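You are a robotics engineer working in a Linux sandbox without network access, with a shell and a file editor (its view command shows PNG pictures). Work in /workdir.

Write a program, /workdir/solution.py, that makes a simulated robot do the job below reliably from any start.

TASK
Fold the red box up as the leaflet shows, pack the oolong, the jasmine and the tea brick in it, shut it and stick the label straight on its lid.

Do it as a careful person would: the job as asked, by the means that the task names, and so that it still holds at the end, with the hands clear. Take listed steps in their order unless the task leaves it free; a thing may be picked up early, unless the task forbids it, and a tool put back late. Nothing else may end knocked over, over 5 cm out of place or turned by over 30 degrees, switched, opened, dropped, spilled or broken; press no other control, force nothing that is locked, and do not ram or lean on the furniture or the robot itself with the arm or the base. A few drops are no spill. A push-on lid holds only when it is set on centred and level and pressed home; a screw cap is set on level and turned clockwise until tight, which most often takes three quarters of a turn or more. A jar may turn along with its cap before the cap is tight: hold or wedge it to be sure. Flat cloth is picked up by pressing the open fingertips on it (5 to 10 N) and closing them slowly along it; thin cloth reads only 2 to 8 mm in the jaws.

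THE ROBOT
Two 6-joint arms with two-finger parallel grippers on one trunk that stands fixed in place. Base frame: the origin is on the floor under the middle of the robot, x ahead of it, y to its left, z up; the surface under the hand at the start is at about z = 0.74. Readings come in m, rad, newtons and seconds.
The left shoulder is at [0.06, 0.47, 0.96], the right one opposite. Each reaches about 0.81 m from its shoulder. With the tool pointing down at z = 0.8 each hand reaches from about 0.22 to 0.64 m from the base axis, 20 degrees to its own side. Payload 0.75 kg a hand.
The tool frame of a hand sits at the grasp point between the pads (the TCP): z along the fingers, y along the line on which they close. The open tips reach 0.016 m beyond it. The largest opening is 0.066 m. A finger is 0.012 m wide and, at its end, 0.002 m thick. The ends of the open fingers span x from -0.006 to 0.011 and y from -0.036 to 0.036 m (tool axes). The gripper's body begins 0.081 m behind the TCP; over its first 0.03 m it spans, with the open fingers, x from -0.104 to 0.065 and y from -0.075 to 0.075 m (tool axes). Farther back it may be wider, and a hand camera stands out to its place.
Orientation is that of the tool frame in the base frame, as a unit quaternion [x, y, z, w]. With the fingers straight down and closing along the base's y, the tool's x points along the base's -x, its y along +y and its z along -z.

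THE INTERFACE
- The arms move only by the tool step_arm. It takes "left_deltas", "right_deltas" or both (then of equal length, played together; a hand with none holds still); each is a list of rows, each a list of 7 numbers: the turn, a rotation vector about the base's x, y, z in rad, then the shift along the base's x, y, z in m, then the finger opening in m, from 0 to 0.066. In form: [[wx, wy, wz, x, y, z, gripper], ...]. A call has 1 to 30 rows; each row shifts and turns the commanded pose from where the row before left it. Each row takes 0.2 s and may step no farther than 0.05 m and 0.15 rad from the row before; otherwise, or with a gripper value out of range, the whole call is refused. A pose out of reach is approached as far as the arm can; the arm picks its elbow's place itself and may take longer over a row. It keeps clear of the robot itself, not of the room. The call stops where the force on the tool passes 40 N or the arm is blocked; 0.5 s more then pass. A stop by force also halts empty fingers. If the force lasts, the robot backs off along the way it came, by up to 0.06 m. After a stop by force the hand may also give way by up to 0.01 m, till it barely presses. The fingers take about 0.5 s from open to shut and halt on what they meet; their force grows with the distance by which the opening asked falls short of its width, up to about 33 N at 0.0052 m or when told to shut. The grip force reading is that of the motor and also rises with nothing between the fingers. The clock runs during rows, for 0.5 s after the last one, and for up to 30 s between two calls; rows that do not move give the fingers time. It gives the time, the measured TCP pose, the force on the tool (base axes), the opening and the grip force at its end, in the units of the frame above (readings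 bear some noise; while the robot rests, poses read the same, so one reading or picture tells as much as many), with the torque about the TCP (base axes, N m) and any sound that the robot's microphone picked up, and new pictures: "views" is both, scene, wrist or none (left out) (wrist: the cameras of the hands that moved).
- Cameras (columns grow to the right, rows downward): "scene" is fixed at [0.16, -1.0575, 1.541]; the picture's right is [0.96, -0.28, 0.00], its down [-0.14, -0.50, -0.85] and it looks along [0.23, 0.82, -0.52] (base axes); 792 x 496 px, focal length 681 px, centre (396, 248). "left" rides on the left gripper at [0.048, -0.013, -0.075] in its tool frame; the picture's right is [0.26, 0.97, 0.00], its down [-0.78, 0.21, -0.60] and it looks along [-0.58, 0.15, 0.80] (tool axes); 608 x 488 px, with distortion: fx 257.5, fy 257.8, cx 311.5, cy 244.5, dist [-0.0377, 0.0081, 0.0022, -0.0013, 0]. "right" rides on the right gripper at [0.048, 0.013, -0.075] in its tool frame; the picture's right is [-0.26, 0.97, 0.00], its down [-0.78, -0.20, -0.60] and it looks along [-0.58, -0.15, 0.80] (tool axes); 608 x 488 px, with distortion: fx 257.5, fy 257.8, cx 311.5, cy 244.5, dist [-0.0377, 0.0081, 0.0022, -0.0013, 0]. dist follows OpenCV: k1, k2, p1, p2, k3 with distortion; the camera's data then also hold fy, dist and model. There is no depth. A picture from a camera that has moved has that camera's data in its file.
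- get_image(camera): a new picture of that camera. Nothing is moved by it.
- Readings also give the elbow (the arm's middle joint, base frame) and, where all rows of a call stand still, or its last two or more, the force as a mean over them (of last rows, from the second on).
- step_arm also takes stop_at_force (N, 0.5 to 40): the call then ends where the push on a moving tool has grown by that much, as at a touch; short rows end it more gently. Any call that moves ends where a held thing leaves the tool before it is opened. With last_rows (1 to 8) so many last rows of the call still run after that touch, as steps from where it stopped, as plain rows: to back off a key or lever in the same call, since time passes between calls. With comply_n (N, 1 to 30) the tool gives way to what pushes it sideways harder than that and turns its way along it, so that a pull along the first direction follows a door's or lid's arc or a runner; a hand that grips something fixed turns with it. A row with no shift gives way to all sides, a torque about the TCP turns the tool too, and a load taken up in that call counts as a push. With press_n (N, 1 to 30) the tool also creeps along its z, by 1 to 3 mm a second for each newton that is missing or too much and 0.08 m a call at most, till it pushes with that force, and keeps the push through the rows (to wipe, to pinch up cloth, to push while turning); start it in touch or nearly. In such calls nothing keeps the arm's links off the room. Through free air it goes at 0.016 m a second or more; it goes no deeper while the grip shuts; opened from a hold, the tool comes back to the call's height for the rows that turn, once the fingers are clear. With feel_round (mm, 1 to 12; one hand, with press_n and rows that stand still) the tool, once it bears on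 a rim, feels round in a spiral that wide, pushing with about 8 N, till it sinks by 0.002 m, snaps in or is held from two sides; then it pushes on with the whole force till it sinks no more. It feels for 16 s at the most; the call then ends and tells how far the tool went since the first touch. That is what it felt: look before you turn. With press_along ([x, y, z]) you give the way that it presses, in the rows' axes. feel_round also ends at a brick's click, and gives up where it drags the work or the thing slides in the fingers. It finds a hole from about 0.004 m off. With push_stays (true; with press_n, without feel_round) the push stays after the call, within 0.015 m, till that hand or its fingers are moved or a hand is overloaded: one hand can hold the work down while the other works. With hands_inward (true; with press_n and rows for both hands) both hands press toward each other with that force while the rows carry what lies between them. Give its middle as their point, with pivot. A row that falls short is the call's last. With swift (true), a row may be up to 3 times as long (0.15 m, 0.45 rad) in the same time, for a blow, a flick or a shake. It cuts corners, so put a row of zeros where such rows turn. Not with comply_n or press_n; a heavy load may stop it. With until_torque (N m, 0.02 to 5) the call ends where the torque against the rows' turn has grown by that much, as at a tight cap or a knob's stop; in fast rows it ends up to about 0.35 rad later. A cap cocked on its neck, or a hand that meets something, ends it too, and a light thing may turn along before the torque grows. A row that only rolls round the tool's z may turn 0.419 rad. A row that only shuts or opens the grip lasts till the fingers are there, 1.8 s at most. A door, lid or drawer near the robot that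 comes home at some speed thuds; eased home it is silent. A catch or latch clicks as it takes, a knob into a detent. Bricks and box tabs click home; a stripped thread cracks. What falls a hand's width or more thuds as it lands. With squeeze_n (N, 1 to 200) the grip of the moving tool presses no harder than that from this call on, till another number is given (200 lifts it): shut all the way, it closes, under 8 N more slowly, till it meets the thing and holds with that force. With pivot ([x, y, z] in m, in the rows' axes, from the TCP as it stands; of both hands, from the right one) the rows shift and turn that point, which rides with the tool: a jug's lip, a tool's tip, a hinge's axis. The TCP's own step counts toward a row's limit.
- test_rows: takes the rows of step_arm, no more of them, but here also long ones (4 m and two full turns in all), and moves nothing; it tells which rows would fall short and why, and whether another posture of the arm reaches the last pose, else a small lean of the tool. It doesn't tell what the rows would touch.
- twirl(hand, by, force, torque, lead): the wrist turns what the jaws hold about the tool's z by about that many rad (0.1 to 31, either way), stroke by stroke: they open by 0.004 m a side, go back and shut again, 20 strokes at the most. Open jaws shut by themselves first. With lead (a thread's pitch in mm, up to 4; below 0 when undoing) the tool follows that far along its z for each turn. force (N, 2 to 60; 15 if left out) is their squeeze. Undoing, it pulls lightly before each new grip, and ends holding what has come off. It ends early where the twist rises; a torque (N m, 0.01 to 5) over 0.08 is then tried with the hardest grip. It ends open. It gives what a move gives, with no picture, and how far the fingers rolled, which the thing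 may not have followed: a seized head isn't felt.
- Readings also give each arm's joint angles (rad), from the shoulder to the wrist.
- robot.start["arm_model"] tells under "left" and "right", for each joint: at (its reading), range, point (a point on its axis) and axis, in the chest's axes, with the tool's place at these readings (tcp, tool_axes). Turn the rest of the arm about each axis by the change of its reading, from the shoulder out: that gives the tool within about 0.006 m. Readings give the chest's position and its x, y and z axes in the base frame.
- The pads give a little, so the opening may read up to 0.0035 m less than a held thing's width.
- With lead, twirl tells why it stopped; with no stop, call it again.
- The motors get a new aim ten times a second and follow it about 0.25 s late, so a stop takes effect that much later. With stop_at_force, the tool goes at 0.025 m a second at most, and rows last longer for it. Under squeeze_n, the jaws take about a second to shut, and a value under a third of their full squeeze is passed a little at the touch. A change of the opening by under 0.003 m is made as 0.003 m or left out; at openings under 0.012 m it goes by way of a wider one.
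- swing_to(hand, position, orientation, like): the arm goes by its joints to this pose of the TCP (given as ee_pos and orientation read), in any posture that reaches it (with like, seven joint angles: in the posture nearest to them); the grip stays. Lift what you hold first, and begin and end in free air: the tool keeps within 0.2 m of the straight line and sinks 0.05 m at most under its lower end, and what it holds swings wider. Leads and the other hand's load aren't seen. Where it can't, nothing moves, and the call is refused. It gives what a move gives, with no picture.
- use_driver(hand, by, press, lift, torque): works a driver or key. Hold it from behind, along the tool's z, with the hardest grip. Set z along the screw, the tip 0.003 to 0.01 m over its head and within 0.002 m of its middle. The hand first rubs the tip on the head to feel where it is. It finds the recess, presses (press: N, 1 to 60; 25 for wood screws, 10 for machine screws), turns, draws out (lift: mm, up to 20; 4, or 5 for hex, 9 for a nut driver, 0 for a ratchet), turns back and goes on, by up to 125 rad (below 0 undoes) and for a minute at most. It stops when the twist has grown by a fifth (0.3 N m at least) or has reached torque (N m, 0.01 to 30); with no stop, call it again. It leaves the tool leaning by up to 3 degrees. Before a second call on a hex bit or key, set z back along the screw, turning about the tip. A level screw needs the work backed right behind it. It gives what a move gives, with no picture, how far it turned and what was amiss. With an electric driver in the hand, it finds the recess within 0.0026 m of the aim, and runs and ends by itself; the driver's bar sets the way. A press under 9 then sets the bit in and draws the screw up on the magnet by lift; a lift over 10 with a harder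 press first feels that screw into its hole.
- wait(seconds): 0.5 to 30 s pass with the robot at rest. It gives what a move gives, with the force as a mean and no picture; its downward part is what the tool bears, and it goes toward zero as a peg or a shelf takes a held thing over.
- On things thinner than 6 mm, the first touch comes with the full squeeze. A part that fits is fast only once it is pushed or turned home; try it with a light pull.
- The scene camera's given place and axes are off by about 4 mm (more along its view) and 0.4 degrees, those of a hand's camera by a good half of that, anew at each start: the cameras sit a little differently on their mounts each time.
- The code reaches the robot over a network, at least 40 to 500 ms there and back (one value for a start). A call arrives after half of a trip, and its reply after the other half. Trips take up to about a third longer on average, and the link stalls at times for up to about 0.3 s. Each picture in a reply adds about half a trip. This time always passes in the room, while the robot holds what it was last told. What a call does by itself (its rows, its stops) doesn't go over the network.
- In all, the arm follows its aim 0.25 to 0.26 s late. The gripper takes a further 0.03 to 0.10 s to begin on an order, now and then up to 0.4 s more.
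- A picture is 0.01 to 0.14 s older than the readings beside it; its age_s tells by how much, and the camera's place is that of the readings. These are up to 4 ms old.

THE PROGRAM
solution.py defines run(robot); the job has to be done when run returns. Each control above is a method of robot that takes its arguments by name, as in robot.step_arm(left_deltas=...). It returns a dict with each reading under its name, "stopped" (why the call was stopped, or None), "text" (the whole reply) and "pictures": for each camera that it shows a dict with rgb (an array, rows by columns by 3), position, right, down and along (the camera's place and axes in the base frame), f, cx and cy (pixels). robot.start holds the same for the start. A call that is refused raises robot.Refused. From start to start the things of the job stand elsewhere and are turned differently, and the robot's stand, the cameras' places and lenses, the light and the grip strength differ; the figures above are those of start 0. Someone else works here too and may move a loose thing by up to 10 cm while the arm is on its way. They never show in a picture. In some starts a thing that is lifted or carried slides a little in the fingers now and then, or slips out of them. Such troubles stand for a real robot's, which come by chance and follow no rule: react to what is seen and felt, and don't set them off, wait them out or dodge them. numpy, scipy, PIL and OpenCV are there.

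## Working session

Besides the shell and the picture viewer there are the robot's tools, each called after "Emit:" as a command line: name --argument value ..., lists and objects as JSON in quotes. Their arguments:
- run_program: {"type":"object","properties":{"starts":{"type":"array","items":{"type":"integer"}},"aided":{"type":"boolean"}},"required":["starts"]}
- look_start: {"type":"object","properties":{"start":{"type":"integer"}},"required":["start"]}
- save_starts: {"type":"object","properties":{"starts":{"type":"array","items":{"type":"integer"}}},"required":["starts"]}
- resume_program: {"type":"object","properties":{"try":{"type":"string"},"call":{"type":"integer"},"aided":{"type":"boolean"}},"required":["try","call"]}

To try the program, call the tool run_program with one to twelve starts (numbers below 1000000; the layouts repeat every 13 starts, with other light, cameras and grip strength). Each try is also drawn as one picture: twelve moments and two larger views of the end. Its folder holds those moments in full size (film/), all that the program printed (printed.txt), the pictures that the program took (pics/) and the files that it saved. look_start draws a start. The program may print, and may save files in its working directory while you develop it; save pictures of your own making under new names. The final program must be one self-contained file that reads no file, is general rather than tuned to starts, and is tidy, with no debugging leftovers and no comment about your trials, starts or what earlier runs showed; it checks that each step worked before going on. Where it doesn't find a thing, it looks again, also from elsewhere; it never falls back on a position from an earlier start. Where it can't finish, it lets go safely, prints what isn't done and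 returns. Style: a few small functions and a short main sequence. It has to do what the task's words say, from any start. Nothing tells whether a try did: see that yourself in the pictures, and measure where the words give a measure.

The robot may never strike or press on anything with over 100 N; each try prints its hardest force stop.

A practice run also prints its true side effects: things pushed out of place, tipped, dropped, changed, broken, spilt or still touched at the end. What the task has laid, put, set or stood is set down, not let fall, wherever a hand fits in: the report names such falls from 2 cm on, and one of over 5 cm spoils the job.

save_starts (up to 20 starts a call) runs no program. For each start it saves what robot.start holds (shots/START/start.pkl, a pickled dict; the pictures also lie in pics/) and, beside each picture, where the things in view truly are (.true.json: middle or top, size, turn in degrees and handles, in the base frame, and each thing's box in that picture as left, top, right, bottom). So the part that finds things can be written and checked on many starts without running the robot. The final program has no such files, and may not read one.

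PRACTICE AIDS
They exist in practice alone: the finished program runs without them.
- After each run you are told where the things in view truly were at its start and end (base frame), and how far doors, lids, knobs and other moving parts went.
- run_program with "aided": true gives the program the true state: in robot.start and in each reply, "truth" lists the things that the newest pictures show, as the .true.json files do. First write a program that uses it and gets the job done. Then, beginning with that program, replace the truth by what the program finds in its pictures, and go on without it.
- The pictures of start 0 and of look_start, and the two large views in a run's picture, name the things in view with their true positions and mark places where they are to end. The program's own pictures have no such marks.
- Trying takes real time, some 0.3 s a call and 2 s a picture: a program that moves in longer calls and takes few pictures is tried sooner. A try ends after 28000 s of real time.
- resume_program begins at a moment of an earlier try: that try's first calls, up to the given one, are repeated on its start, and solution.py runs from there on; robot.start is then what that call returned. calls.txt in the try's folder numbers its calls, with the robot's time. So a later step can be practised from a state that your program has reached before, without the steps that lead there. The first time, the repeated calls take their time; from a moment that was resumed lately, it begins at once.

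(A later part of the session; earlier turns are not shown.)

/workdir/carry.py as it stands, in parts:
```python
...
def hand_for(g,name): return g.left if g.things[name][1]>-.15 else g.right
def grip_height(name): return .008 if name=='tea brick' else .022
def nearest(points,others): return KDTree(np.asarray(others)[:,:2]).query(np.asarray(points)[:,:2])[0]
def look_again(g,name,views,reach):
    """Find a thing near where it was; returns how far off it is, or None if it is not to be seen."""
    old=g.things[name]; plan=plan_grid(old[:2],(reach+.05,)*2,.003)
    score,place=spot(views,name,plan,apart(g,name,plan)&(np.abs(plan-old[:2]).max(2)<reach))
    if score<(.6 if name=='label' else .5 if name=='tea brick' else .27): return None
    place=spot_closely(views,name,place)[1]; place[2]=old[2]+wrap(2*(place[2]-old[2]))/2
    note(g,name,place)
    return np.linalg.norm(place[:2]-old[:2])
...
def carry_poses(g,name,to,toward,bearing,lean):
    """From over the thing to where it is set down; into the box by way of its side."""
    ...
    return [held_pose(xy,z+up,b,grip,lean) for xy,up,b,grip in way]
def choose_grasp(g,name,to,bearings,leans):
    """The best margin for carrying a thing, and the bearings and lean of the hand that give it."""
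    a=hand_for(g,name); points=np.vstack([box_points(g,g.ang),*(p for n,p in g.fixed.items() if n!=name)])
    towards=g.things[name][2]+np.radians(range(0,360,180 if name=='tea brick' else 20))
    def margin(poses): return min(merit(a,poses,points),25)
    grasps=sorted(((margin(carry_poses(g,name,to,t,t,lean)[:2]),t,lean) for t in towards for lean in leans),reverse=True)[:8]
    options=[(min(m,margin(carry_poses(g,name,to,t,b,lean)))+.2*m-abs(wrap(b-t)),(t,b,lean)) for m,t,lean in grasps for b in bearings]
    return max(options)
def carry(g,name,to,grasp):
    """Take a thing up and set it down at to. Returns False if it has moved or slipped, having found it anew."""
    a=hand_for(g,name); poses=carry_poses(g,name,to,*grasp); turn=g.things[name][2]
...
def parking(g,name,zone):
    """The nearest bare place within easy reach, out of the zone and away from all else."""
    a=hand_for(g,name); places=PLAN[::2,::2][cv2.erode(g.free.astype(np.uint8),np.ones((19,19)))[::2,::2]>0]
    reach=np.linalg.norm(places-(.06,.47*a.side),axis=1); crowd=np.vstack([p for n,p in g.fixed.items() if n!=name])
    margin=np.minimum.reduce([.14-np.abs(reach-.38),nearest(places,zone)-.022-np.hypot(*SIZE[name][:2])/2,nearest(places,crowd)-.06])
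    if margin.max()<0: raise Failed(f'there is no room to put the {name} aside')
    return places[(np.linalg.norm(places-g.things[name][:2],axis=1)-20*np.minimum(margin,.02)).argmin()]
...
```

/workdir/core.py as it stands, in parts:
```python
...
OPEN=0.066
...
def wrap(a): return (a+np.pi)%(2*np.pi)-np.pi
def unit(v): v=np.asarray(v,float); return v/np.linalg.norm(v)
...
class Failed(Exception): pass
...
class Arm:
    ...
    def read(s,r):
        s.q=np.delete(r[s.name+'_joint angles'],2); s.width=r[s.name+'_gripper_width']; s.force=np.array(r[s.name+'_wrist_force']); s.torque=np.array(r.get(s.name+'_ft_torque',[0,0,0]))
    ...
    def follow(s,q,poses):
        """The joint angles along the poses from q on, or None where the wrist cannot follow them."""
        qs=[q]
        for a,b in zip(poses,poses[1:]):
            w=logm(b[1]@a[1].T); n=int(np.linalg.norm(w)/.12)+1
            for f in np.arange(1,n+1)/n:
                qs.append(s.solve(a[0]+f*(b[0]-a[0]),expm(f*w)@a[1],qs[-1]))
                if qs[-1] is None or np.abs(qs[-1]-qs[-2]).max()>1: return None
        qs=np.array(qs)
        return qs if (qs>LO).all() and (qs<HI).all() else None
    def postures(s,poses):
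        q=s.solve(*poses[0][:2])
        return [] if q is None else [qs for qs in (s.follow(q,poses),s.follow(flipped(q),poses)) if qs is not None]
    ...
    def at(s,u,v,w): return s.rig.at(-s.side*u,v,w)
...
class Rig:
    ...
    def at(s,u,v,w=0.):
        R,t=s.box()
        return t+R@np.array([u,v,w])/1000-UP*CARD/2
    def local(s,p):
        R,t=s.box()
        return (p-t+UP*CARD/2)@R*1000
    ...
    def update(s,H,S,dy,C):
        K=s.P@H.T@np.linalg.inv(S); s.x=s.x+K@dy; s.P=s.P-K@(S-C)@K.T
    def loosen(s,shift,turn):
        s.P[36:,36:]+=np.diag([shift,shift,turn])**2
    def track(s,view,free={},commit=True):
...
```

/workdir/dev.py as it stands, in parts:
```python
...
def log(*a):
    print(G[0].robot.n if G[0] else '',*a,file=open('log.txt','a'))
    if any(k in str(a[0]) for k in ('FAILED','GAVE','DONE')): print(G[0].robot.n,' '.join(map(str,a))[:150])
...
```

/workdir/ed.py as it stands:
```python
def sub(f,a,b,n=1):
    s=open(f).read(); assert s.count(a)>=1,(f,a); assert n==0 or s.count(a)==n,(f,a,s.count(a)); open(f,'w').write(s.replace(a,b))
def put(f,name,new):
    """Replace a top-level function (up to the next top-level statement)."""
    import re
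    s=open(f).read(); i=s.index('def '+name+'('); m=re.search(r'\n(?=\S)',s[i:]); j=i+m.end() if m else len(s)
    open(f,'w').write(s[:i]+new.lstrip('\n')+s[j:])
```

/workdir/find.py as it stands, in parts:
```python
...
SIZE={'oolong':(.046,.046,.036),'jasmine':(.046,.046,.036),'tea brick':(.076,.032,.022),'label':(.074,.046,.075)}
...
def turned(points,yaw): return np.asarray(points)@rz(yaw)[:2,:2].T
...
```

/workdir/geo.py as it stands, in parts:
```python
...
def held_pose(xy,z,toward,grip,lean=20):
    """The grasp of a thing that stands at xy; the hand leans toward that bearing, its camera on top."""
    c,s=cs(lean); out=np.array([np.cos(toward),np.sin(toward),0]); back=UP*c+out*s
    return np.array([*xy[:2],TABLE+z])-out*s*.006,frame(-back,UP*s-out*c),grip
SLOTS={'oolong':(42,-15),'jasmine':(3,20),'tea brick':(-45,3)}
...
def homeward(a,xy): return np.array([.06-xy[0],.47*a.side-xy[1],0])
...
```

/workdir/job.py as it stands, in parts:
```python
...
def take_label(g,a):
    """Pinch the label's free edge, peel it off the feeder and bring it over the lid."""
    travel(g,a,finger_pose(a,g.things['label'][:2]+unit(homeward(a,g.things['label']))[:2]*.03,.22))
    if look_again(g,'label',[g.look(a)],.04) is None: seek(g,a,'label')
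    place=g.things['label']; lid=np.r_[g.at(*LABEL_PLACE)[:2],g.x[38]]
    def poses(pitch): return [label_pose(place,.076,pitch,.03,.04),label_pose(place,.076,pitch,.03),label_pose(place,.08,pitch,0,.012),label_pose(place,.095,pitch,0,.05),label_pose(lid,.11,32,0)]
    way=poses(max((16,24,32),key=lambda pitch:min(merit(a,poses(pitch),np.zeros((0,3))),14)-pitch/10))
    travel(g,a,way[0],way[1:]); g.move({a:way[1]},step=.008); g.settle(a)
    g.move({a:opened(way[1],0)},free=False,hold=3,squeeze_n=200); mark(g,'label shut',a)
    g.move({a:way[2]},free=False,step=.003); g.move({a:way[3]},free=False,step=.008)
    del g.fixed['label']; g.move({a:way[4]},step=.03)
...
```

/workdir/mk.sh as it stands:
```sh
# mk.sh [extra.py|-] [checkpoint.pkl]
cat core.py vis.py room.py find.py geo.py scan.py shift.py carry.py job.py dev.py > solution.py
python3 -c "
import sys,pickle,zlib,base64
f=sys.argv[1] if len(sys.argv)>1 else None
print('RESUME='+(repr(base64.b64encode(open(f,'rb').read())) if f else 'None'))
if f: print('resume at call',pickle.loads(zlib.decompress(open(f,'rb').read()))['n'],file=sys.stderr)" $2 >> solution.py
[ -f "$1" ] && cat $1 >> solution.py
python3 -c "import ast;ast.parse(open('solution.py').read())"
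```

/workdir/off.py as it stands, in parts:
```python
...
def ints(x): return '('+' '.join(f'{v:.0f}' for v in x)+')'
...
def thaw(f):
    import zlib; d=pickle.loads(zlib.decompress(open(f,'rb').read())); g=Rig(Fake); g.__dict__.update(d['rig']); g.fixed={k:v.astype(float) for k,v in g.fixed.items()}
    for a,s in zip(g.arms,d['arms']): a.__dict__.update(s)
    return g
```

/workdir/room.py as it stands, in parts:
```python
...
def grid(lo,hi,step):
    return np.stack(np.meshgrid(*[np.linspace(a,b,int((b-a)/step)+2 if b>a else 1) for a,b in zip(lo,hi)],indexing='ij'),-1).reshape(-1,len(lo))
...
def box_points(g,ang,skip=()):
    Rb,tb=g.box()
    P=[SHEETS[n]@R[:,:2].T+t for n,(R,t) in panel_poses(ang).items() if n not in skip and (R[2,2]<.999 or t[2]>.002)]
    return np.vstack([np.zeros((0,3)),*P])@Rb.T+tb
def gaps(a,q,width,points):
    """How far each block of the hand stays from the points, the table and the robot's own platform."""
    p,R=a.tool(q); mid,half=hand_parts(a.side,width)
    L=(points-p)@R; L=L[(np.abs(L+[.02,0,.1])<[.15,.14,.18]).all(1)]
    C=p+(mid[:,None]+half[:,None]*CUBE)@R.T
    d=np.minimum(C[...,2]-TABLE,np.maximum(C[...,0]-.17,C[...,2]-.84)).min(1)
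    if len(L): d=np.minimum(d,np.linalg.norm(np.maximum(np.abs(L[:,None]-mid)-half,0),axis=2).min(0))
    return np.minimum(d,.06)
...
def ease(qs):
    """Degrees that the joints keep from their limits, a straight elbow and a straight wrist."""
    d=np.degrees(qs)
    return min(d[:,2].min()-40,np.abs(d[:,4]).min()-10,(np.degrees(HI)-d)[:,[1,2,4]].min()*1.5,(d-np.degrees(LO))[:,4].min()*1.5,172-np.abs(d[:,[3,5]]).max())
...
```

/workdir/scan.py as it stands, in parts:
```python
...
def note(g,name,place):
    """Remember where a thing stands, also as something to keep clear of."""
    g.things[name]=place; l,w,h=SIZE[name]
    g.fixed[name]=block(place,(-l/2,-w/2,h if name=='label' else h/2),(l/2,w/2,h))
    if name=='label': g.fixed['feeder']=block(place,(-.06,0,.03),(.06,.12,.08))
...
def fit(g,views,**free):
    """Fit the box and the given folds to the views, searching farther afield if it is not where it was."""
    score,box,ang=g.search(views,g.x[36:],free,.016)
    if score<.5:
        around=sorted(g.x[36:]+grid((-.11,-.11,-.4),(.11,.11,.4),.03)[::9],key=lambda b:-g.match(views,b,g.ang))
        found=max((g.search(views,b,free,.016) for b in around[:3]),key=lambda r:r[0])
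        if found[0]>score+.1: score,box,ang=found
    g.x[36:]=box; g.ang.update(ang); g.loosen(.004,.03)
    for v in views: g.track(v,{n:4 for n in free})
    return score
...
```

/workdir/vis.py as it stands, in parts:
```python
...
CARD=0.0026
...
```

```bash
cd /workdir && python3 - <<'E'
exec(open('ed.py').read())
sub('core.py',"n=int(np.linalg.norm(w)/.12)+1","n=int(max(np.linalg.norm(w)/.12,np.linalg.norm(b[0]-a[0])/.025))+1")
put('room.py','merit','''
def merit(a,poses,points,width):
    """The least margin, in mm or degrees, with which the hand can go through the poses."""
    options=a.postures(poses)
    if not options: return -50.
    qs=max(options,key=ease); d=np.array([gaps(a,q,width,points) for q in qs])*1000
    return min(ease(qs),d[:,:4].min()-4,d[:,4:-4].min()+8,d[:,-4:].min()+14)
''')
put('carry.py','choose_grasp','''
def choose_grasp(g,name,to,bearings,leans):
    """The best margin for carrying a thing, and the bearings and lean of the hand that give it."""
    a=hand_for(g,name); points=np.vstack([box_points(g,g.ang),*(p for n,p in g.fixed.items() if n!=name)])
    towards=g.things[name][2]+np.radians(range(0,360,180 if name=='tea brick' else 20))
    def margin(poses,width): return min(merit(a,poses,points,width),25)
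    grasps=sorted(((margin(carry_poses(g,name,to,t,t,lean)[:2],OPEN),t,lean) for t in towards for lean in leans),reverse=True)[:10]
    options=[(min(m,margin(carry_poses(g,name,to,t,b,lean),SIZE[name][1])),m,(t,b,lean)) for m,t,lean in grasps for b in bearings]
    return max(options,key=lambda o:o[0]+.2*o[1]-abs(wrap(o[2][1]-o[2][0])))[::2]
''')
sub('job.py',"merit(a,poses(pitch),np.zeros((0,3)))","merit(a,poses(pitch),np.zeros((0,3)),.03)")
sub('scan.py',"""    g.x[36:]=box; g.ang.update(ang); g.loosen(.004,.03)
""","""    if score<.3: raise Failed('the box is not to be seen')
    g.x[36:]=box; g.ang.update(ang); g.loosen(.004,.03)
""")
E
cat > t_pack.py <<'E'
exec(open('/workdir/off.py').read())
import sys
rng=np.random.default_rng(int(sys.argv[1])); 
for trial in range(int(sys.argv[2])):
    g=thaw(rng.choice(['runs/090_start32/ck_6.pkl','runs/085_start31/ck_6.pkl'])); g.ang.update(front=90,back=90,lid=0)
    name=['tea brick','tea brick','jasmine'][trial%3]
    note(g,'oolong',g.at(*SLOTS['oolong'])); note(g,'jasmine',g.at(*SLOTS['jasmine'])); note(g,'tea brick',np.array([.55,.55,0]))
    while True:
        x=np.array([rng.uniform(.3,.66),rng.uniform(.2,.55),rng.uniform(0,3.14)])
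        if x[0]>g.edge+.04 and nearest([x],np.vstack([p for n,p in g.fixed.items() if n!=name]))[0]>.06: break
    note(g,name,x); out=[]; t0=time.time(); zone=g.x[36:38]+turned(grid((-.2,-.1),(.2,.1),.02),g.x[38])
    for k in range(4):
        m,gr=choose_grasp(g,name,g.at(*SLOTS[name]),[g.x[38]-np.pi/2],(20,28)); out.append(f'pack{m:.0f}{ints([np.degrees(gr[0])%360,gr[2]])}')
        if m>=2: break
        to=parking(g,name,zone); m,gr=choose_grasp(g,name,to,np.radians(BRICK_BEARINGS if name=='tea brick' else range(0,360,45)),(0,20,35,45)); out.append(f'park{m:.0f}{ints([*to*1000,np.degrees(gr[1])])}')
        if m<2:
            x=g.things[name]; note(g,name,np.r_[x[:2]+unit(homeward(g.left,x))[:2]*.11,x[2]])
        else: note(g,name,np.r_[to,gr[1]])
    print(name[:3],ints([*x[:2]*1000,np.degrees(x[2])]),*out,f'{time.time()-t0:.1f}s')
E
sed -i 's/BRICK_BEARINGS/(60,90,120,240,270,300)/' t_pack.py; nproc; python3 t_pack.py 1 30
```

```text
2
tea (642 250 171) pack-4(171 28) park10(540 330 240) pack8(240 20) 0.2s
tea (412 348 149) pack-3(329 20) park21(410 350 300) pack8(300 20) 0.3s
jas (498 210 136) pack-50(96 28) park25(500 310 90) pack11(230 28) 0.9s
tea (494 315 142) pack-4(322 20) park21(490 320 300) pack-4(300 20) park21(490 320 300) pack-4(300 20) park21(490 320 300) pack-4(300 20) park21(490 320 300) 1.0s
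tea (463 247 73) pack-4(253 28) park19(460 320 60) pack8(240 20) 0.4s
jas (373 292 135) pack-4(355 28) park25(380 320 90) pack-4(350 28) park25(380 320 45) pack11(265 28) 1.6s
tea (475 543 173) pack8(353 20) 0.0s
tea (561 389 50) pack8(230 20) 0.1s
jas (649 381 21) pack11(201 28) 0.1s
tea (524 472 110) pack8(290 20) 0.1s
tea (322 424 153) pack8(333 20) 0.1s
jas (513 291 151) pack11(211 28) 0.1s
tea (484 464 27) pack8(207 20) 0.0s
tea (595 439 142) pack-50(142 20) park21(560 460 120) pack8(300 20) 0.2s
jas (589 267 15) pack-4(195 28) park25(530 300 90) pack11(210 28) 0.7s
tea (608 501 158) pack-50(158 20) park20(560 480 300) pack8(300 20) 0.2s
tea (399 202 116) pack-4(296 28) park11(400 330 90) pack8(270 20) 0.4s
jas (377 424 145) pack-8(45 28) park25(380 420 45) pack11(305 28) 0.9s
tea (354 369 161) pack8(341 20) 0.0s
tea (452 406 4) pack2(184 20) 0.0s
jas (631 489 159) pack11(219 28) 0.2s
tea (538 286 138) pack-4(318 20) park21(530 300 300) pack-4(300 20) park21(530 300 300) pack-4(300 20) park21(530 300 300) pack-4(300 20) park21(530 300 300) 0.8s
tea (599 222 149) pack-50(149 28) park4(530 300 120) pack-4(300 20) park21(530 300 300) pack-4(300 20) park21(530 300 300) pack-4(300 20) park21(530 300 300) 0.7s
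jas (549 263 71) pack-4(191 20) park25(530 310 270) pack11(210 28) 0.7s
tea (394 347 19) pack8(199 28) 0.0s
tea (528 333 130) pack-4(310 20) park21(530 330 120) pack-4(300 20) park21(530 330 120) pack-4(300 20) park21(530 330 120) pack-4(300 20) park21(530 330 120) 0.8s
jas (455 504 114) pack-7(14 28) park25(440 490 90) pack11(350 28) 0.8s
tea (592 320 98) pack-4(278 20) park19(540 330 90) pack-4(270 20) park21(540 330 90) pack-4(270 20) park21(540 330 90) pack-4(270 20) park21(540 330 90) 0.9s
tea (659 285 46) pack-50(226 28) park1(540 330 240) pack8(226 20) 0.1s
jas (551 245 68) pack-4(188 20) park25(530 310 90) pack11(210 28) 0.7s
```

```bash
cd /workdir && python3 - <<'E'
exec(open('ed.py').read())
put('carry.py','carry_poses','''
def carry_poses(g,name,to,toward,bearing,lean,wide=False):
    """From over the thing to where it is set down; into the box by way of its side, if wide after a turn well clear of it."""
    start=g.things[name]; z=grip_height(name); a=hand_for(g,name); inside=in_box(g,to)
    via=a.at(160,-35,0) if inside else to; track=[(start,toward),*[(a.at(290,-10,0),b) for b in (toward,bearing) if wide],(via,bearing)]
    crowd=np.vstack([p for n,p in g.fixed.items() if n!=name])
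    passed=np.vstack([np.linspace(p[:2],q[:2],20) for (p,_),(q,_) in zip(track,track[1:])])
    lift=.014 if nearest(passed,crowd).min()>.055 else .046
    way=[(start,.055,toward,OPEN),(start,0,toward,OPEN),*((xy,lift,b,0) for xy,b in track)]
    way+=[(via,.067,bearing,0),(to,.067,bearing,0),(to,CARD-.001,bearing,0)] if inside else [(to,-.001,bearing,0)]
    return [held_pose(xy,z+up,b,grip,lean) for xy,up,b,grip in way]
'''.replace('a.at(160','a.at(160').replace('a.at(290','a.at(290'))
sub('carry.py',"""    options=[(min(m,margin(carry_poses(g,name,to,t,b,lean),SIZE[name][1])),m,(t,b,lean)) for m,t,lean in grasps for b in bearings]
    return max(options,key=lambda o:o[0]+.2*o[1]-abs(wrap(o[2][1]-o[2][0])))[::2]
""","""    options=[(m,(t,b,lean,wide)) for m,t,lean in grasps for b in bearings for wide in {False,in_box(g,to)}]
    options=[(min(m,margin(carry_poses(g,name,to,*grasp),SIZE[name][1])),m,grasp) for m,grasp in options]
    return max(options,key=lambda o:o[0]+.2*o[1]-abs(wrap(o[2][1]-o[2][0]))-o[2][3])[::2]
""")
put('carry.py','packed','''
def packed(g,name): return in_box(g,g.things[name])
''')
sub('carry.py',"def look_again(",'''def in_box(g,xy): return bool((np.abs(g.local(np.r_[xy[:2],0])[:2])<(68,36)).all())
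def look_again(''')
E
sed -i 's/gr\[2\]\])/gr[2],gr[3]])/' t_pack.py; python3 t_pack.py 1 30 | cut -c1-150
```

```text
tea (642 250 171) pack0(171 20 1) park10(540 330 240) pack8(240 20 0) 0.3s
tea (412 348 149) pack3(329 20 1) 0.1s
jas (498 210 136) pack-50(96 28 0) park25(500 310 90) pack11(230 28 0) 1.0s
tea (494 315 142) pack2(322 20 1) 0.1s
tea (463 247 73) pack-4(253 28 0) park19(460 320 60) pack8(240 20 0) 0.5s
jas (373 292 135) pack1(355 28 1) park25(380 320 90) pack1(350 28 1) park25(380 320 45) pack11(265 28 0) 2.0s
tea (475 543 173) pack8(353 20 0) 0.1s
tea (561 389 50) pack8(230 20 0) 0.1s
jas (649 381 21) pack11(201 28 0) 0.2s
tea (524 472 110) pack8(290 20 0) 0.1s
tea (322 424 153) pack8(333 20 0) 0.1s
jas (513 291 151) pack11(211 28 0) 0.2s
tea (484 464 27) pack8(207 20 0) 0.1s
tea (595 439 142) pack-50(142 20 0) park21(560 460 120) pack8(300 20 0) 0.3s
jas (589 267 15) pack2(195 28 1) 0.2s
tea (608 501 158) pack-50(158 20 0) park20(560 480 300) pack8(300 20 0) 0.3s
tea (399 202 116) pack-4(296 28 0) park11(400 330 90) pack8(270 20 0) 0.6s
jas (377 424 145) pack-8(45 28 0) park25(380 420 45) pack11(305 28 0) 1.1s
tea (354 369 161) pack8(341 20 0) 0.1s
tea (452 406 4) pack2(184 20 0) 0.1s
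jas (631 489 159) pack11(219 28 0) 0.2s
tea (538 286 138) pack-0(318 20 1) park21(530 300 300) pack3(300 20 1) 0.3s
tea (599 222 149) pack-50(149 28 0) park4(530 300 120) pack3(300 20 1) 0.2s
jas (549 263 71) pack2(191 28 1) 0.2s
tea (394 347 19) pack8(199 28 0) 0.1s
tea (528 333 130) pack3(310 20 1) 0.1s
jas (455 504 114) pack-7(14 28 0) park25(440 490 90) pack11(350 28 0) 1.0s
tea (592 320 98) pack-4(278 20 0) park19(540 330 90) pack3(270 20 1) 0.3s
tea (659 285 46) pack-50(226 28 0) park1(540 330 240) pack8(226 20 0) 0.2s
jas (551 245 68) pack2(188 28 1) 0.2s
```

```bash
cd /workdir && python3 - <<'E'
exec(open('ed.py').read())
sub('carry.py',"*[(a.at(290,-10,0),b) for b in (toward,bearing) if wide],","*[(a.at(280,-20,0),toward+wrap(bearing-toward)/3)]*wide,")
sub('carry.py',"if wide after a turn well clear of it.","if wide in a bow round its lid.")
sub('carry.py',"""    grasps=sorted(((margin(carry_poses(g,name,to,t,t,lean)[:2],OPEN),t,lean) for t in towards for lean in leans),reverse=True)[:10]
""","""    grasps=[(margin(carry_poses(g,name,to,t,t,lean)[:2],OPEN),t,lean) for t in towards for lean in leans]
    grasps=sorted(grasps,key=lambda k:3*np.abs(wrap(k[1]-np.array(bearings))).min()-min(k[0],16))[:12]
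""")
E
python3 t_pack.py 1 30 | cut -c1-150 | awk 'NF>8 || /pack[0-4]\(/';  python3 t_pack.py 2 150 | awk '{n=gsub(/pack/,"pack"); c[n]++; if(n>2)print} END{for(k in c)print k,c[k]}' | cut -c1-190
```

```text
tea (642 250 171) pack1(171 28 1) park10(540 330 240) pack8(240 20 0) 0.2s
jas (498 210 136) pack-7(96 28 1) park25(500 310 90) pack11(210 28 0) 1.1s
tea (463 247 73) pack-4(253 20 0) park19(460 320 60) pack8(240 20 0) 0.4s
tea (595 439 142) pack-50(142 20 0) park21(560 460 120) pack8(300 20 0) 0.2s
tea (608 501 158) pack-50(158 20 0) park20(560 480 300) pack8(300 20 0) 0.2s
tea (399 202 116) pack-4(296 20 0) park11(400 330 90) pack8(270 20 0) 0.5s
tea (452 406 4) pack2(184 20 0) 0.1s
tea (538 286 138) pack-2(318 20 1) park21(530 300 300) pack-4(300 20 0) park21(530 300 300) pack-4(300 20 0) park21(530 300 300) pack-4(300 20 0) park
tea (599 222 149) pack-50(149 28 0) park4(530 300 120) pack-4(300 20 0) park21(530 300 300) pack-4(300 20 0) park21(530 300 300) pack-4(300 20 0) park
tea (592 320 98) pack-4(278 20 0) park19(540 330 90) pack8(270 20 1) 0.3s
tea (659 285 46) pack-50(226 20 0) park1(540 330 240) pack8(226 20 0) 0.1s
tea (551 230 85) pack-4(265 20 0) park21(530 300 90) pack-0(270 20 1) park21(530 300 90) pack-0(270 20 1) park21(530 300 90) pack-0(270 20 1) park21(530 300 90) 1.2s
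tea (568 215 126) pack-50(126 20 0) park19(530 300 120) pack-4(300 20 0) park21(530 300 300) pack-4(300 20 0) park21(530 300 300) pack-4(300 20 0) park21(530 300 300) 0.9s
tea (640 238 77) pack-50(257 20 0) park-50(540 330 90) pack-4(257 20 0) park21(530 320 90) pack7(270 20 1) 0.4s
tea (580 246 146) pack-50(146 28 0) park10(530 300 120) pack-4(300 20 0) park21(530 300 300) pack-4(300 20 0) park21(530 300 300) pack-4(300 20 0) park21(530 300 300) 0.9s
tea (638 261 150) pack-50(150 28 0) park8(530 300 120) pack-4(300 20 0) park21(530 300 300) pack-4(300 20 0) park21(530 300 300) pack-4(300 20 0) park21(530 300 300) 0.9s
1 111
2 34
3 1
4 4
```

```bash
cd /workdir && sed -i 's/(60,90,120,240,270,300)/(30,60,90,120,210,240,270,300)/; s/grid((-.2,-.1),(.2,.1),.02)/grid((-.29,-.1),(.29,.2),.02)/' t_pack.py carry.py && python3 t_pack.py 2 240 | awk '{n=gsub(/pack/,"pack"); c[n]++; if(n>2)print} END{for(k in c)print k,c[k]}' | cut -c1-190
```

```text
tea (640 238 77) pack-50(257 20 0) park-50(550 410 90) pack-4(257 20 0) park21(540 410 90) pack8(270 20 0) 0.6s
tea (645 458 179) pack-50(179 20 0) park-5(560 470 30) pack-50(359 20 0) park21(540 460 30) pack8(210 20 0) 0.3s
tea (655 239 102) pack-50(102 20 0) park2(550 400 90) pack-4(282 20 0) park21(550 400 90) pack8(270 20 0) 0.5s
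1 179
2 58
3 3
```

```bash
cd /workdir
sh mk.sh; cat > sm.sh <<'E'
# sm.sh run : short summary of each start
for d in runs/$1_*; do echo "== $d"; grep -h 'FAILED\|GAVE\|DONE\|END\|STOPPED\|thud\|crack' $d/log.txt | sed 's/ [bf]ear[LR]=[0-9]*//g; s/stopped in row//; s/the force on the tool passed its limit//; s/(the reading[^)]*)\?//' | grep -v 'left the tool' | cut -c1-${2:-170}; grep -o '> [a-z_]*' $d/log.txt | sort | uniq -c | awk '{printf "%s%s ",$3,$1}'; echo; done
E
```

```text
(no output)
```

Emit:
run_program --starts '[33,34,35,36,37,38]' --aided true

```text
start 33: the program ran to its end; ended at 1451 s after 785 calls; force stops 0; side effects: none; picture: runs/091_start33/film.png
truly, at the start (base frame, m): red box middle [0.358, -0.025, 0.741], turned -88.0 degrees; oolong middle [0.382, 0.275, 0.758], turned -54.0 degrees; red box inside top [0.362, -0.025, 0.743], turned -88.0 degrees; jasmine middle [0.301, 0.354, 0.758], turned 36.0 degrees; tea brick middle [0.54, 0.345, 0.751], turned 130.0 degrees; label middle [0.579, -0.317, 0.815], turned -82.0 degrees; red box front wall middle [0.281, -0.029, 0.741], turned to 0.0 degrees (shut 90.0, open 0.0); red box back wall middle [0.435, -0.022, 0.741], turned to -0.0 degrees (shut 90.0, open 0.0); red box right outer wall middle [0.363, -0.144, 0.741], turned to -0.0 degrees (shut 90.0, open 0.0); red box right front ear middle [0.287, -0.141, 0.741], turned to -0.0 degrees (shut 90.0, open 0.0); red box right back ear middle [0.438, -0.134, 0.741], turned to 0.0 degrees (shut 90.0, open 0.0); red box right wall top middle [0.364, -0.173, 0.741], turned to -0.0 degrees (shut 90.0, open 0.0); red box left outer wall middle [0.353, 0.094, 0.741], turned to -0.0 degrees (shut 90.0,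 open 0.0); red box left front ear middle [0.278, 0.084, 0.741], turned to -0.0 degrees (shut 90.0, open 0.0); red box right inner wall middle [0.365, -0.201, 0.741], turned to 0.0 degrees (shut 90.0, open 0.0); red box left back ear middle [0.429, 0.09, 0.741], turned to 0.0 degrees (shut 90.0, open 0.0)
truly, at the end (base frame, m): label middle [0.363, -0.002, 0.792], turned -93.0 degrees; red box right wall top middle [0.359, -0.071, 0.792], turned to 91.1 degrees (shut 90.0, open 0.0); red box left wall top middle [0.367, 0.109, 0.793], turned to 89.9 degrees (shut 90.0, open 0.0); red box right outer wall middle [0.359, -0.074, 0.767], turned to 89.4 degrees (shut 90.0, open 0.0); red box right lid wing middle [0.36, -0.06, 0.772], turned to 97.2 degrees (shut 90.0, open 0.0); red box right inner wall middle [0.359, -0.067, 0.768], turned to 88.1 degrees (shut 90.0, open 0.0); red box left outer wall middle [0.367, 0.113, 0.767], turned to 89.4 degrees (shut 90.0, open 0.0); red box left inner wall middle [0.366, 0.106, 0.768], turned to 89.3 degrees (shut 90.0, open 0.0); red box left lid wing middle [0.367, 0.099, 0.772], turned to 97.8 degrees (shut 90.0, open 0.0); red box lid middle [0.363, 0.019, 0.79], turned to 91.5 degrees (shut 90.0, open 0.0); red box front wall middle [0.311, 0.021, 0.767], turned to 89.3 degrees (shut 90.0, open 0.0); red box tuck flap middle [0.314, 0.021, 0.766], turned to 88.0 degrees (shut 90.0, open 0.0); red box back wall middle [0.414, 0.017, 0.767], turned to 91.2 degrees (shut 90.0, open 0.0); label feeder middle [0.638, -0.309, 0.777], turned -82.0 degrees
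truly, parts that move: red box front wall turns from 90 (shut) to 0 (open) degrees: 0 at the start, 0 to 143.6 on the way, 89.3 at the end; red box back wall turns from 90 (shut) to 0 (open) degrees: -0 at the start, -0 to 142.6 on the way, 91.2 at the end; red box right outer wall turns from 90 (shut) to 0 (open) degrees: -0 at the start, -0.3 to 90.6 on the way, 89.4 at the end; red box right front ear turns from 90 (shut) to 0 (open) degrees: -0 at the start, -20.4 to 150.5 on the way, 89.4 at the end; red box right back ear turns from 90 (shut) to 0 (open) degrees: 0 at the start, -1.2 to 151.2 on the way, 89.4 at the end; red box right wall top turns from 90 (shut) to 0 (open) degrees: -0 at the start, -0.8 to 95.3 on the way, 91.1 at the end; red box left outer wall turns from 90 (shut) to 0 (open) degrees: -0 at the start, -0.3 to 90.6 on the way, 89.4 at the end; red box left front ear turns from 90 (shut) to 0 (open) degrees: -0 at the start, -21.8 to 155.3 on the way, 89.4 at the end
782 DONE

start 34: the program ran to its end; ended at 940 s after 543 calls; force stops 0; side effects: none; picture: runs/091_start34/film.png
truly, at the start (base frame, m): red box middle [0.363, -0.003, 0.741], turned -110.0 degrees; oolong middle [0.508, 0.218, 0.758], turned 58.0 degrees; red box inside top [0.366, -0.004, 0.743], turned -110.0 degrees; jasmine middle [0.321, 0.251, 0.758], turned -99.0 degrees; tea brick middle [0.6, 0.332, 0.751], turned -95.0 degrees; label middle [0.375, -0.329, 0.815], turned -101.0 degrees; red box right front ear middle [0.253, -0.081, 0.741], turned to -0.0 degrees (shut 90.0, open 0.0); red box front wall middle [0.291, 0.024, 0.741], turned to 0.0 degrees (shut 90.0, open 0.0); red box right outer wall middle [0.321, -0.114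, 0.741], turned to -0.0 degrees (shut 90.0, open 0.0); red box right wall top middle [0.311, -0.141, 0.741], turned to -0.0 degrees (shut 90.0, open 0.0); red box right inner wall middle [0.301, -0.167, 0.741], turned to 0.0 degrees (shut 90.0, open 0.0); red box right back ear middle [0.394, -0.134, 0.741], turned to 0.0 degrees (shut 90.0, open 0.0); red box back wall middle [0.435, -0.03, 0.741], turned to -0.0 degrees (shut 90.0, open 0.0); red box left front ear middle [0.331, 0.129, 0.741], turned to -0.0 degrees (shut 90.0, open 0.0); red box left outer wall middle [0.404, 0.109, 0.741], turned to -0.0 degrees (shut 90.0, open 0.0); red box right lid wing middle [0.471, -0.15, 0.741], turned to 0.0 degrees (shut 90.0, open 0.0)
truly, at the end (base frame, m): red box middle [0.368, 0.059, 0.741], turned -95.0 degrees; oolong middle [0.355, 0.018, 0.761], turned -6.0 degrees; red box inside top [0.372, 0.058, 0.743], turned -95.0 degrees; jasmine middle [0.333, 0.314, 0.758], turned -153.0 degrees; tea brick middle [0.6, 0.332, 0.751], turned -95.0 degrees; label middle [0.375, -0.329, 0.815], turned -101.0 degrees; red box right lid wing middle [0.41, -0.046, 0.843], turned to -0.8 degrees (shut 90.0, open 0.0); red box right wall top middle [0.36, -0.031, 0.792], turned to 92.1 degrees (shut 90.0, open 0.0); red box right outer wall middle [0.36, -0.034, 0.767], turned to 89.4 degrees (shut 90.0, open 0.0); red box tuck flap middle [0.418, 0.054, 0.914], turned to -0.0 degrees (shut 90.0, open 0.0); red box right inner wall middle [0.361, -0.027, 0.768], turned to 87.1 degrees (shut 90.0, open 0.0); red box left lid wing middle [0.427, 0.154, 0.843], turned to 0.1 degrees (shut 90.0, open 0.0); red box lid middle [0.419, 0.054, 0.842], turned to 0.2 degrees (shut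 90.0, open 0.0); red box left wall top middle [0.376, 0.149, 0.792], turned to 92.8 degrees (shut 90.0, open 0.0); red box front wall middle [0.317, 0.063, 0.767], turned to 90.1 degrees (shut 90.0, open 0.0); red box left outer wall middle [0.376, 0.152, 0.767], turned to 89.5 degrees (shut 90.0, open 0.0)
truly, parts that move: red box right front ear turns from 90 (shut) to 0 (open) degrees: -0 at the start, -18.8 to 156.1 on the way, 89.4 at the end; red box front wall turns from 90 (shut) to 0 (open) degrees: 0 at the start, 0 to 142.9 on the way, 90.1 at the end; red box right outer wall turns from 90 (shut) to 0 (open) degrees: -0 at the start, -0.3 to 90.5 on the way, 89.4 at the end; red box right wall top turns from 90 (shut) to 0 (open) degrees: -0 at the start, -0.7 to 94.1 on the way, 92.1 at the end; red box right inner wall turns from 90 (shut) to 0 (open) degrees: 0 at the start, 0 to 137.9 on the way, 87.1 at the end; red box right back ear turns from 90 (shut) to 0 (open) degrees: 0 at the start, -1.2 to 151.5 on the way, 89.4 at the end; red box back wall turns from 90 (shut) to 0 (open) degrees: -0 at the start, -0 to 142.2 on the way, 90.3 at the end; red box left front ear turns from 90 (shut) to 0 (open) degrees: -0 at the start, -22.3 to 158.2 on the way, 89.4 at the end
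540 FAILED in travel : it found no way there; nothing moved 
540 GAVE UP Failed(Refused('it found no way there; nothing moved')) ['carry:902', 'seek:849', 'travel:476', 'swing:115']

start 35: the program ran to its end; ended at 1323 s after 730 calls; force stops 0; side effects: none; picture: runs/091_start35/film.png
truly, at the start (base frame, m): red box middle [0.361, 0.004, 0.741], turned -82.0 degrees; oolong middle [0.596, 0.235, 0.758], turned 51.0 degrees; red box inside top [0.365, 0.005, 0.743], turned -82.0 degrees; jasmine middle [0.428, 0.216, 0.758], turned -179.0 degrees; tea brick middle [0.387, 0.296, 0.751], turned -46.0 degrees; label middle [0.458, -0.344, 0.815], turned -102.0 degrees; red box left inner wall middle [0.337, 0.179, 0.741], turned to 0.0 degrees (shut 90.0, open 0.0); red box left wall top middle [0.341, 0.151, 0.741], turned to 0.0 degrees (shut 90.0, open 0.0); red box left outer wall middle [0.345, 0.122, 0.741], turned to -0.0 degrees (shut 90.0, open 0.0); red box left back ear middle [0.421, 0.126, 0.741], turned to 0.0 degrees (shut 90.0, open 0.0); red box right outer wall middle [0.376, -0.114, 0.741], turned to -0.0 degrees (shut 90.0, open 0.0); red box right front ear middle [0.3, -0.117, 0.741], turned to -0.0 degrees (shut 90.0, open 0.0); red box right wall top middle [0.38, -0.142, 0.741], turned to -0.0 degrees (shut 90.0, open 0.0); red box left front ear middle [0.271, 0.106, 0.741], turned to -0.0 degrees (shut 90.0, open 0.0); red box front wall middle [0.285, -0.006, 0.741], turned to 0.0 degrees (shut 90.0, open 0.0); red box left lid wing middle [0.499, 0.124, 0.741], turned to 0.0 degrees (shut 90.0, open 0.0)
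truly, at the end (base frame, m): label middle [0.377, -0.003, 0.792], turned -91.0 degrees; red box right wall top middle [0.374, -0.073, 0.793], turned to 79.5 degrees (shut 90.0, open 0.0); red box left wall top middle [0.378, 0.107, 0.793], turned to 84.0 degrees (shut 90.0, open 0.0); red box right outer wall middle [0.374, -0.076, 0.767], turned to 89.5 degrees (shut 90.0, open 0.0); red box right inner wall middle [0.374, -0.069, 0.769], turned to 99.6 degrees (shut 90.0, open 0.0); red box right lid wing middle [0.375, -0.062, 0.772], turned to 99.0 degrees (shut 90.0, open 0.0); red box left outer wall middle [0.378, 0.111, 0.767], turned to 89.5 degrees (shut 90.0, open 0.0); red box left inner wall middle [0.378, 0.103, 0.769], turned to 95.2 degrees (shut 90.0, open 0.0); red box left lid wing middle [0.378, 0.096, 0.772], turned to 98.1 degrees (shut 90.0, open 0.0); red box lid middle [0.376, 0.017, 0.79], turned to 91.2 degrees (shut 90.0, open 0.0); red box front wall middle [0.324, 0.018, 0.767], turned to 89.3 degrees (shut 90.0, open 0.0); red box tuck flap middle [0.327, 0.018, 0.766], turned to 88.3 degrees (shut 90.0, open 0.0); red box back wall middle [0.427, 0.016, 0.767], turned to 91.2 degrees (shut 90.0, open 0.0); label feeder middle [0.517, -0.356, 0.777], turned -102.0 degrees
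truly, parts that move: red box left inner wall turns from 90 (shut) to 0 (open) degrees: 0 at the start, 0 to 135 on the way, 95.2 at the end; red box left wall top turns from 90 (shut) to 0 (open) degrees: 0 at the start, -0.3 to 89.1 on the way, 84 at the end; red box left outer wall turns from 90 (shut) to 0 (open) degrees: -0 at the start, -0.3 to 90.6 on the way, 89.5 at the end; red box left back ear turns from 90 (shut) to 0 (open) degrees: 0 at the start, -25.1 to 149.2 on the way, 89.4 at the end; red box right outer wall turns from 90 (shut) to 0 (open) degrees: -0 at the start, -0.3 to 90.6 on the way, 89.5 at the end; red box right front ear turns from 90 (shut) to 0 (open) degrees: -0 at the start, -9.2 to 149.7 on the way, 89.4 at the end; red box right wall top turns from 90 (shut) to 0 (open) degrees: -0 at the start, -1 to 82.4 on the way, 79.5 at the end; red box left front ear turns from 90 (shut) to 0 (open) degrees: -0 at the start, -22.2 to 154 on the way, 89.4 at the end
727 DONE

start 36: the program ran to its end; ended at 507 s after 299 calls; force stops 0; side effects: none; picture: runs/091_start36/film.png
truly, at the start (base frame, m): red box middle [0.317, 0.039, 0.741], turned -82.0 degrees; oolong middle [0.376, 0.299, 0.758], turned -39.0 degrees; red box inside top [0.321, 0.039, 0.743], turned -82.0 degrees; jasmine middle [0.383, 0.223, 0.758], turned -168.0 degrees; tea brick middle [0.476, 0.272, 0.751], turned -153.0 degrees; label middle [0.469, -0.386, 0.815], turned -66.0 degrees; red box right outer wall middle [0.334, -0.079, 0.741], turned to -0.0 degrees (shut 90.0, open 0.0); red box right back ear middle [0.408, -0.062, 0.741], turned to 0.0 degrees (shut 90.0, open 0.0); red box right wall top middle [0.338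, -0.108, 0.741], turned to -0.0 degrees (shut 90.0, open 0.0); red box right inner wall middle [0.341, -0.136, 0.741], turned to 0.0 degrees (shut 90.0, open 0.0); red box back wall middle [0.394, 0.049, 0.741], turned to -0.0 degrees (shut 90.0, open 0.0); red box right front ear middle [0.258, -0.083, 0.741], turned to -0.0 degrees (shut 90.0, open 0.0); red box front wall middle [0.241, 0.028, 0.741], turned to 0.0 degrees (shut 90.0, open 0.0); red box right lid wing middle [0.483, -0.04, 0.741], turned to 0.0 degrees (shut 90.0, open 0.0); red box lid middle [0.468, 0.059, 0.741], turned to -0.0 degrees (shut 90.0, open 0.0); red box left back ear middle [0.377, 0.16, 0.741], turned to 0.0 degrees (shut 90.0, open 0.0)
truly, at the end (base frame, m): red box middle [0.361, 0.015, 0.742], turned -92.0 degrees; oolong middle [0.421, 0.446, 0.758], turned -35.0 degrees; red box inside top [0.365, 0.015, 0.743], turned -92.0 degrees; jasmine middle [0.547, 0.375, 0.758], turned -168.0 degrees; tea brick middle [0.529, 0.485, 0.751], turned -151.0 degrees; label middle [0.469, -0.386, 0.815], turned -66.0 degrees; red box left inner wall middle [0.368, 0.189, 0.751], turned to 19.8 degrees (shut 90.0, open 0.0); red box left wall top middle [0.367, 0.163, 0.742], turned to 0.7 degrees (shut 90.0, open 0.0); red box left front ear middle [0.29, 0.129, 0.747], turned to 13.9 degrees (shut 90.0, open 0.0); red box left outer wall middle [0.366, 0.134, 0.742], turned to 0.2 degrees (shut 90.0, open 0.0); red box right inner wall middle [0.355, -0.159, 0.75], turned to 20.6 degrees (shut 90.0, open 0.0); red box right wall top middle [0.356, -0.133, 0.742], turned to 0.2 degrees (shut 90.0, open 0.0); red box right front ear middle [0.282, -0.094, 0.742], turned to 0.2 degrees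 (shut 90.0, open 0.0); red box right outer wall middle [0.357, -0.104, 0.742], turned to 0.0 degrees (shut 90.0, open 0.0); red box left back ear middle [0.441, 0.122, 0.751], turned to 24.1 degrees (shut 90.0, open 0.0); red box right back ear middle [0.433, -0.1, 0.742], turned to 0.2 degrees (shut 90.0, open 0.0)
truly, parts that move: red box right outer wall turns from 90 (shut) to 0 (open) degrees: -0 at the start, -0.3 to 0.3 on the way, 0 at the end; red box right back ear turns from 90 (shut) to 0 (open) degrees: 0 at the start, 0 to 0.2 on the way, 0.2 at the end; red box right wall top turns from 90 (shut) to 0 (open) degrees: -0 at the start, -0 to 5.8 on the way, 0.2 at the end; red box right inner wall turns from 90 (shut) to 0 (open) degrees: 0 at the start, 0 to 41.3 on the way, 20.6 at the end; red box back wall turns from 90 (shut) to 0 (open) degrees: -0 at the start, -0.1 to 0.1 on the way, -0 at the end; red box right front ear turns from 90 (shut) to 0 (open) degrees: -0 at the start, -0 to 0.2 on the way, 0.2 at the end; red box front wall turns from 90 (shut) to 0 (open) degrees: 0 at the start, 0 to 0.6 on the way, 0.1 at the end; red box right lid wing turns from 90 (shut) to 0 (open) degrees: 0 at the start, 0 to 0.1 on the way, 0.1 at the end
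234 FAILED in pinch : the card is not between the fingers l(-130 -77 27)e(-24 3 9)w0.0 r(-2 -8 6)e(6 -1 1)w3.8
260 FAILED in pinch : the card is not between the fingers l(-135 -78 29)e(-29 2 11)w0.0 r(-5 -9 7)e(4 -1 2)w3.6
286 FAILED in pinch : the card is not between the fingers l(-133 -75 29)e(-27 5 11)w0.0 r(-6 -9 6)e(4 -1 1)w3.8
296 GAVE UP Failed('the front wall does not come up') ['raise_walls:1036', 'insist:965']

start 37: the program ran to its end; ended at 964 s after 539 calls; force stops 0; side effects: gift box left inner is still touched; picture: runs/091_start37/film.png
truly, at the start (base frame, m): red box middle [0.38, -0.067, 0.741], turned 26.0 degrees; oolong middle [0.306, 0.324, 0.758], turned 20.0 degrees; red box inside top [0.379, -0.064, 0.743], turned 26.0 degrees; jasmine middle [0.475, 0.331, 0.758], turned 146.0 degrees; tea brick middle [0.558, 0.226, 0.751], turned -18.0 degrees; label middle [0.585, -0.353, 0.815], turned -51.0 degrees; red box left outer wall middle [0.274, -0.12, 0.741], turned to -0.0 degrees (shut 90.0, open 0.0); red box tuck flap middle [0.281, 0.133, 0.741], turned to -0.0 degrees (shut 90.0, open 0.0); red box left front ear middle [0.314, -0.185, 0.741], turned to -0.0 degrees (shut 90.0, open 0.0); red box front wall middle [0.415, -0.136, 0.741], turned to 0.0 degrees (shut 90.0, open 0.0); red box left wall top middle [0.248, -0.133, 0.741], turned to -0.0 degrees (shut 90.0, open 0.0); red box lid middle [0.312, 0.069, 0.741], turned to -0.0 degrees (shut 90.0, open 0.0); red box right lid wing middle [0.402, 0.115, 0.741], turned to 0.0 degrees (shut 90.0, open 0.0); red box left back ear middle [0.246, -0.05, 0.741], turned to 0.0 degrees (shut 90.0, open 0.0); red box back wall middle [0.346, 0.002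, 0.741], turned to -0.0 degrees (shut 90.0, open 0.0); red box left inner wall middle [0.223, -0.146, 0.741], turned to -0.0 degrees (shut 90.0, open 0.0)
truly, at the end (base frame, m): red box middle [0.432, -0.202, 0.892], turned -9.0 degrees; oolong middle [0.318, 0.458, 0.758], turned 19.0 degrees; red box inside top [0.429, -0.206, 0.891], turned -9.0 degrees; jasmine middle [0.541, 0.376, 0.758], turned 147.0 degrees; tea brick middle [0.457, 0.456, 0.751], turned -59.0 degrees; label middle [0.585, -0.353, 0.815], turned -51.0 degrees; red box left inner wall middle [0.34, -0.174, 0.931], turned to 9.3 degrees (shut 90.0, open 0.0); red box left wall top middle [0.351, -0.18, 0.956], turned to 33.4 degrees (shut 90.0, open 0.0); red box left lid wing middle [0.291, -0.208, 0.944], turned to -0.9 degrees (shut 90.0, open 0.0); red box left outer wall middle [0.375, -0.188, 0.968], turned to 90.5 degrees (shut 90.0, open 0.0); red box lid middle [0.329, -0.214, 0.851], turned to 4.0 degrees (shut 90.0, open 0.0); red box tuck flap middle [0.269, -0.186, 0.825], turned to 0.4 degrees (shut 90.0, open 0.0); red box front wall middle [0.426, -0.145, 0.886], turned to 89.6 degrees (shut 90.0, open 0.0); red box back wall middle [0.393, -0.243, 0.879], turned to 90.9 degrees (shut 90.0, open 0.0); red box right wall top middle [0.421, -0.192, 0.789], turned to 92.3 degrees (shut 90.0, open 0.0); red box right lid wing middle [0.369, -0.207, 0.764], turned to 46.6 degrees (shut 90.0, open 0.0)
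truly, parts that move: red box left outer wall turns from 90 (shut) to 0 (open) degrees: -0 at the start, -0.3 to 90.6 on the way, 90.5 at the end; red box tuck flap turns from 90 (shut) to 0 (open) degrees: -0 at the start, -0 to 0.7 on the way, 0.4 at the end; red box left front ear turns from 90 (shut) to 0 (open) degrees: -0 at the start, -23.3 to 151.5 on the way, 90.2 at the end; red box front wall turns from 90 (shut) to 0 (open) degrees: 0 at the start, 0 to 144 on the way, 89.6 at the end; red box left wall top turns from 90 (shut) to 0 (open) degrees: -0 at the start, -0 to 95.8 on the way, 33.4 at the end; red box lid turns from 90 (shut) to 0 (open) degrees: -0 at the start, -0.3 to 4 on the way, 4 at the end; red box right lid wing turns from 90 (shut) to 0 (open) degrees: 0 at the start, 0 to 46.7 on the way, 46.6 at the end; red box left back ear turns from 90 (shut) to 0 (open) degrees: 0 at the start, -24.2 to 150.7 on the way, 90.2 at the end
536 FAILED in travel : the left hand cannot make the move from [ 318. -359.  870.] 
536 GAVE UP Failed('the left hand cannot make the move from [ 318. -359.  870.]') ['insist:964', 'side_latched:1124', 'travel:467', 'posture:109']

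start 38: the program ran to its end; ended at 1215 s after 731 calls; force stops 0; side effects: none; picture: runs/091_start38/film.png
truly, at the start (base frame, m): red box middle [0.42, -0.083, 0.741], turned -19.0 degrees; oolong middle [0.26, 0.246, 0.758], turned -57.0 degrees; red box inside top [0.421, -0.079, 0.743], turned -19.0 degrees; jasmine middle [0.515, 0.357, 0.758], turned -169.0 degrees; tea brick middle [0.478, 0.233, 0.751], turned 32.0 degrees; label middle [0.432, -0.377, 0.815], turned -62.0 degrees; red box left lid wing middle [0.376, 0.095, 0.741], turned to 0.0 degrees (shut 90.0, open 0.0); red box tuck flap middle [0.494, 0.129, 0.741], turned to -0.0 degrees (shut 90.0, open 0.0); red box lid middle [0.47, 0.062, 0.741], turned to -0.0 degrees (shut 90.0, open 0.0); red box left back ear middle [0.339, 0.026, 0.741], turned to 0.0 degrees (shut 90.0, open 0.0); red box left front ear middle [0.289, -0.117, 0.741], turned to -0.0 degrees (shut 90.0, open 0.0); red box front wall middle [0.395, -0.155, 0.741], turned to 0.0 degrees (shut 90.0, open 0.0); red box back wall middle [0.445, -0.01, 0.741], turned to -0.0 degrees (shut 90.0, open 0.0); red box left outer wall middle [0.308, -0.044, 0.741], turned to -0.0 degrees (shut 90.0, open 0.0); red box left wall top middle [0.28, -0.034, 0.741], turned to -0.0 degrees (shut 90.0, open 0.0); red box left inner wall middle [0.254, -0.025, 0.741], turned to 0.0 degrees (shut 90.0, open 0.0)
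truly, at the end (base frame, m): red box middle [0.29, -0.052, 0.741], turned -48.0 degrees; oolong middle [0.316, -0.097, 0.761], turned -100.0 degrees; red box inside top [0.293, -0.049, 0.743], turned -48.0 degrees; jasmine middle [0.313, -0.04, 0.761], turned -166.0 degrees; tea brick middle [0.261, -0.013, 0.754], turned 42.0 degrees; label middle [0.432, -0.377, 0.815], turned -62.0 degrees; red box tuck flap middle [0.289, -0.053, 0.886], turned to 75.4 degrees (shut 90.0, open 0.0); red box right lid wing middle [0.356, -0.097, 0.836], turned to 103.4 degrees (shut 90.0, open 0.0); red box right wall top middle [0.351, -0.119, 0.793], turned to 84.1 degrees (shut 90.0, open 0.0); red box lid middle [0.317, -0.028, 0.84], turned to 16.8 degrees (shut 90.0, open 0.0); red box right front ear middle [0.329, -0.138, 0.766], turned to 89.4 degrees (shut 90.0, open 0.0); red box right inner wall middle [0.348, -0.116, 0.769], turned to 95.1 degrees (shut 90.0, open 0.0); red box right outer wall middle [0.353, -0.121, 0.767], turned to 89.5 degrees (shut 90.0, open 0.0); red box front wall middle [0.252, -0.086, 0.767], turned to 89.7 degrees (shut 90.0, open 0.0); red box back wall middle [0.328, -0.018, 0.767], turned to 90.8 degrees (shut 90.0, open 0.0); red box left lid wing middle [0.244, 0.038, 0.838], turned to 32.7 degrees (shut 90.0, open 0.0)
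truly, parts that move: red box left lid wing turns from 90 (shut) to 0 (open) degrees: 0 at the start, 0 to 73.9 on the way, 32.7 at the end; red box tuck flap turns from 90 (shut) to 0 (open) degrees: -0 at the start, -0 to 147.9 on the way, 75.4 at the end; red box lid turns from 90 (shut) to 0 (open) degrees: -0 at the start, -1.3 to 37.7 on the way, 16.8 at the end; red box left back ear turns from 90 (shut) to 0 (open) degrees: 0 at the start, -24.1 to 154.4 on the way, 89.4 at the end; red box left front ear turns from 90 (shut) to 0 (open) degrees: -0 at the start, -22.1 to 158.7 on the way, 89.4 at the end; red box front wall turns from 90 (shut) to 0 (open) degrees: 0 at the start, 0 to 142.9 on the way, 89.7 at the end; red box back wall turns from 90 (shut) to 0 (open) degrees: -0 at the start, -0.1 to 142.5 on the way, 90.8 at the end; red box left outer wall turns from 90 (shut) to 0 (open) degrees: -0 at the start, -0.3 to 90.7 on the way, 89.3 at the end
54 FAILED in move from carry : stopped in row 1 (left hand): the held thing left the tool; the commanded pose is now the  l(-48 324 55)e(0 0 0)w0.0
720 FAILED in travel : the left hand cannot make the move from [241.  55. 875.] 
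728 GAVE UP Failed('the lid does not bend') ['shut_lid:1178', 'insist:965']
```

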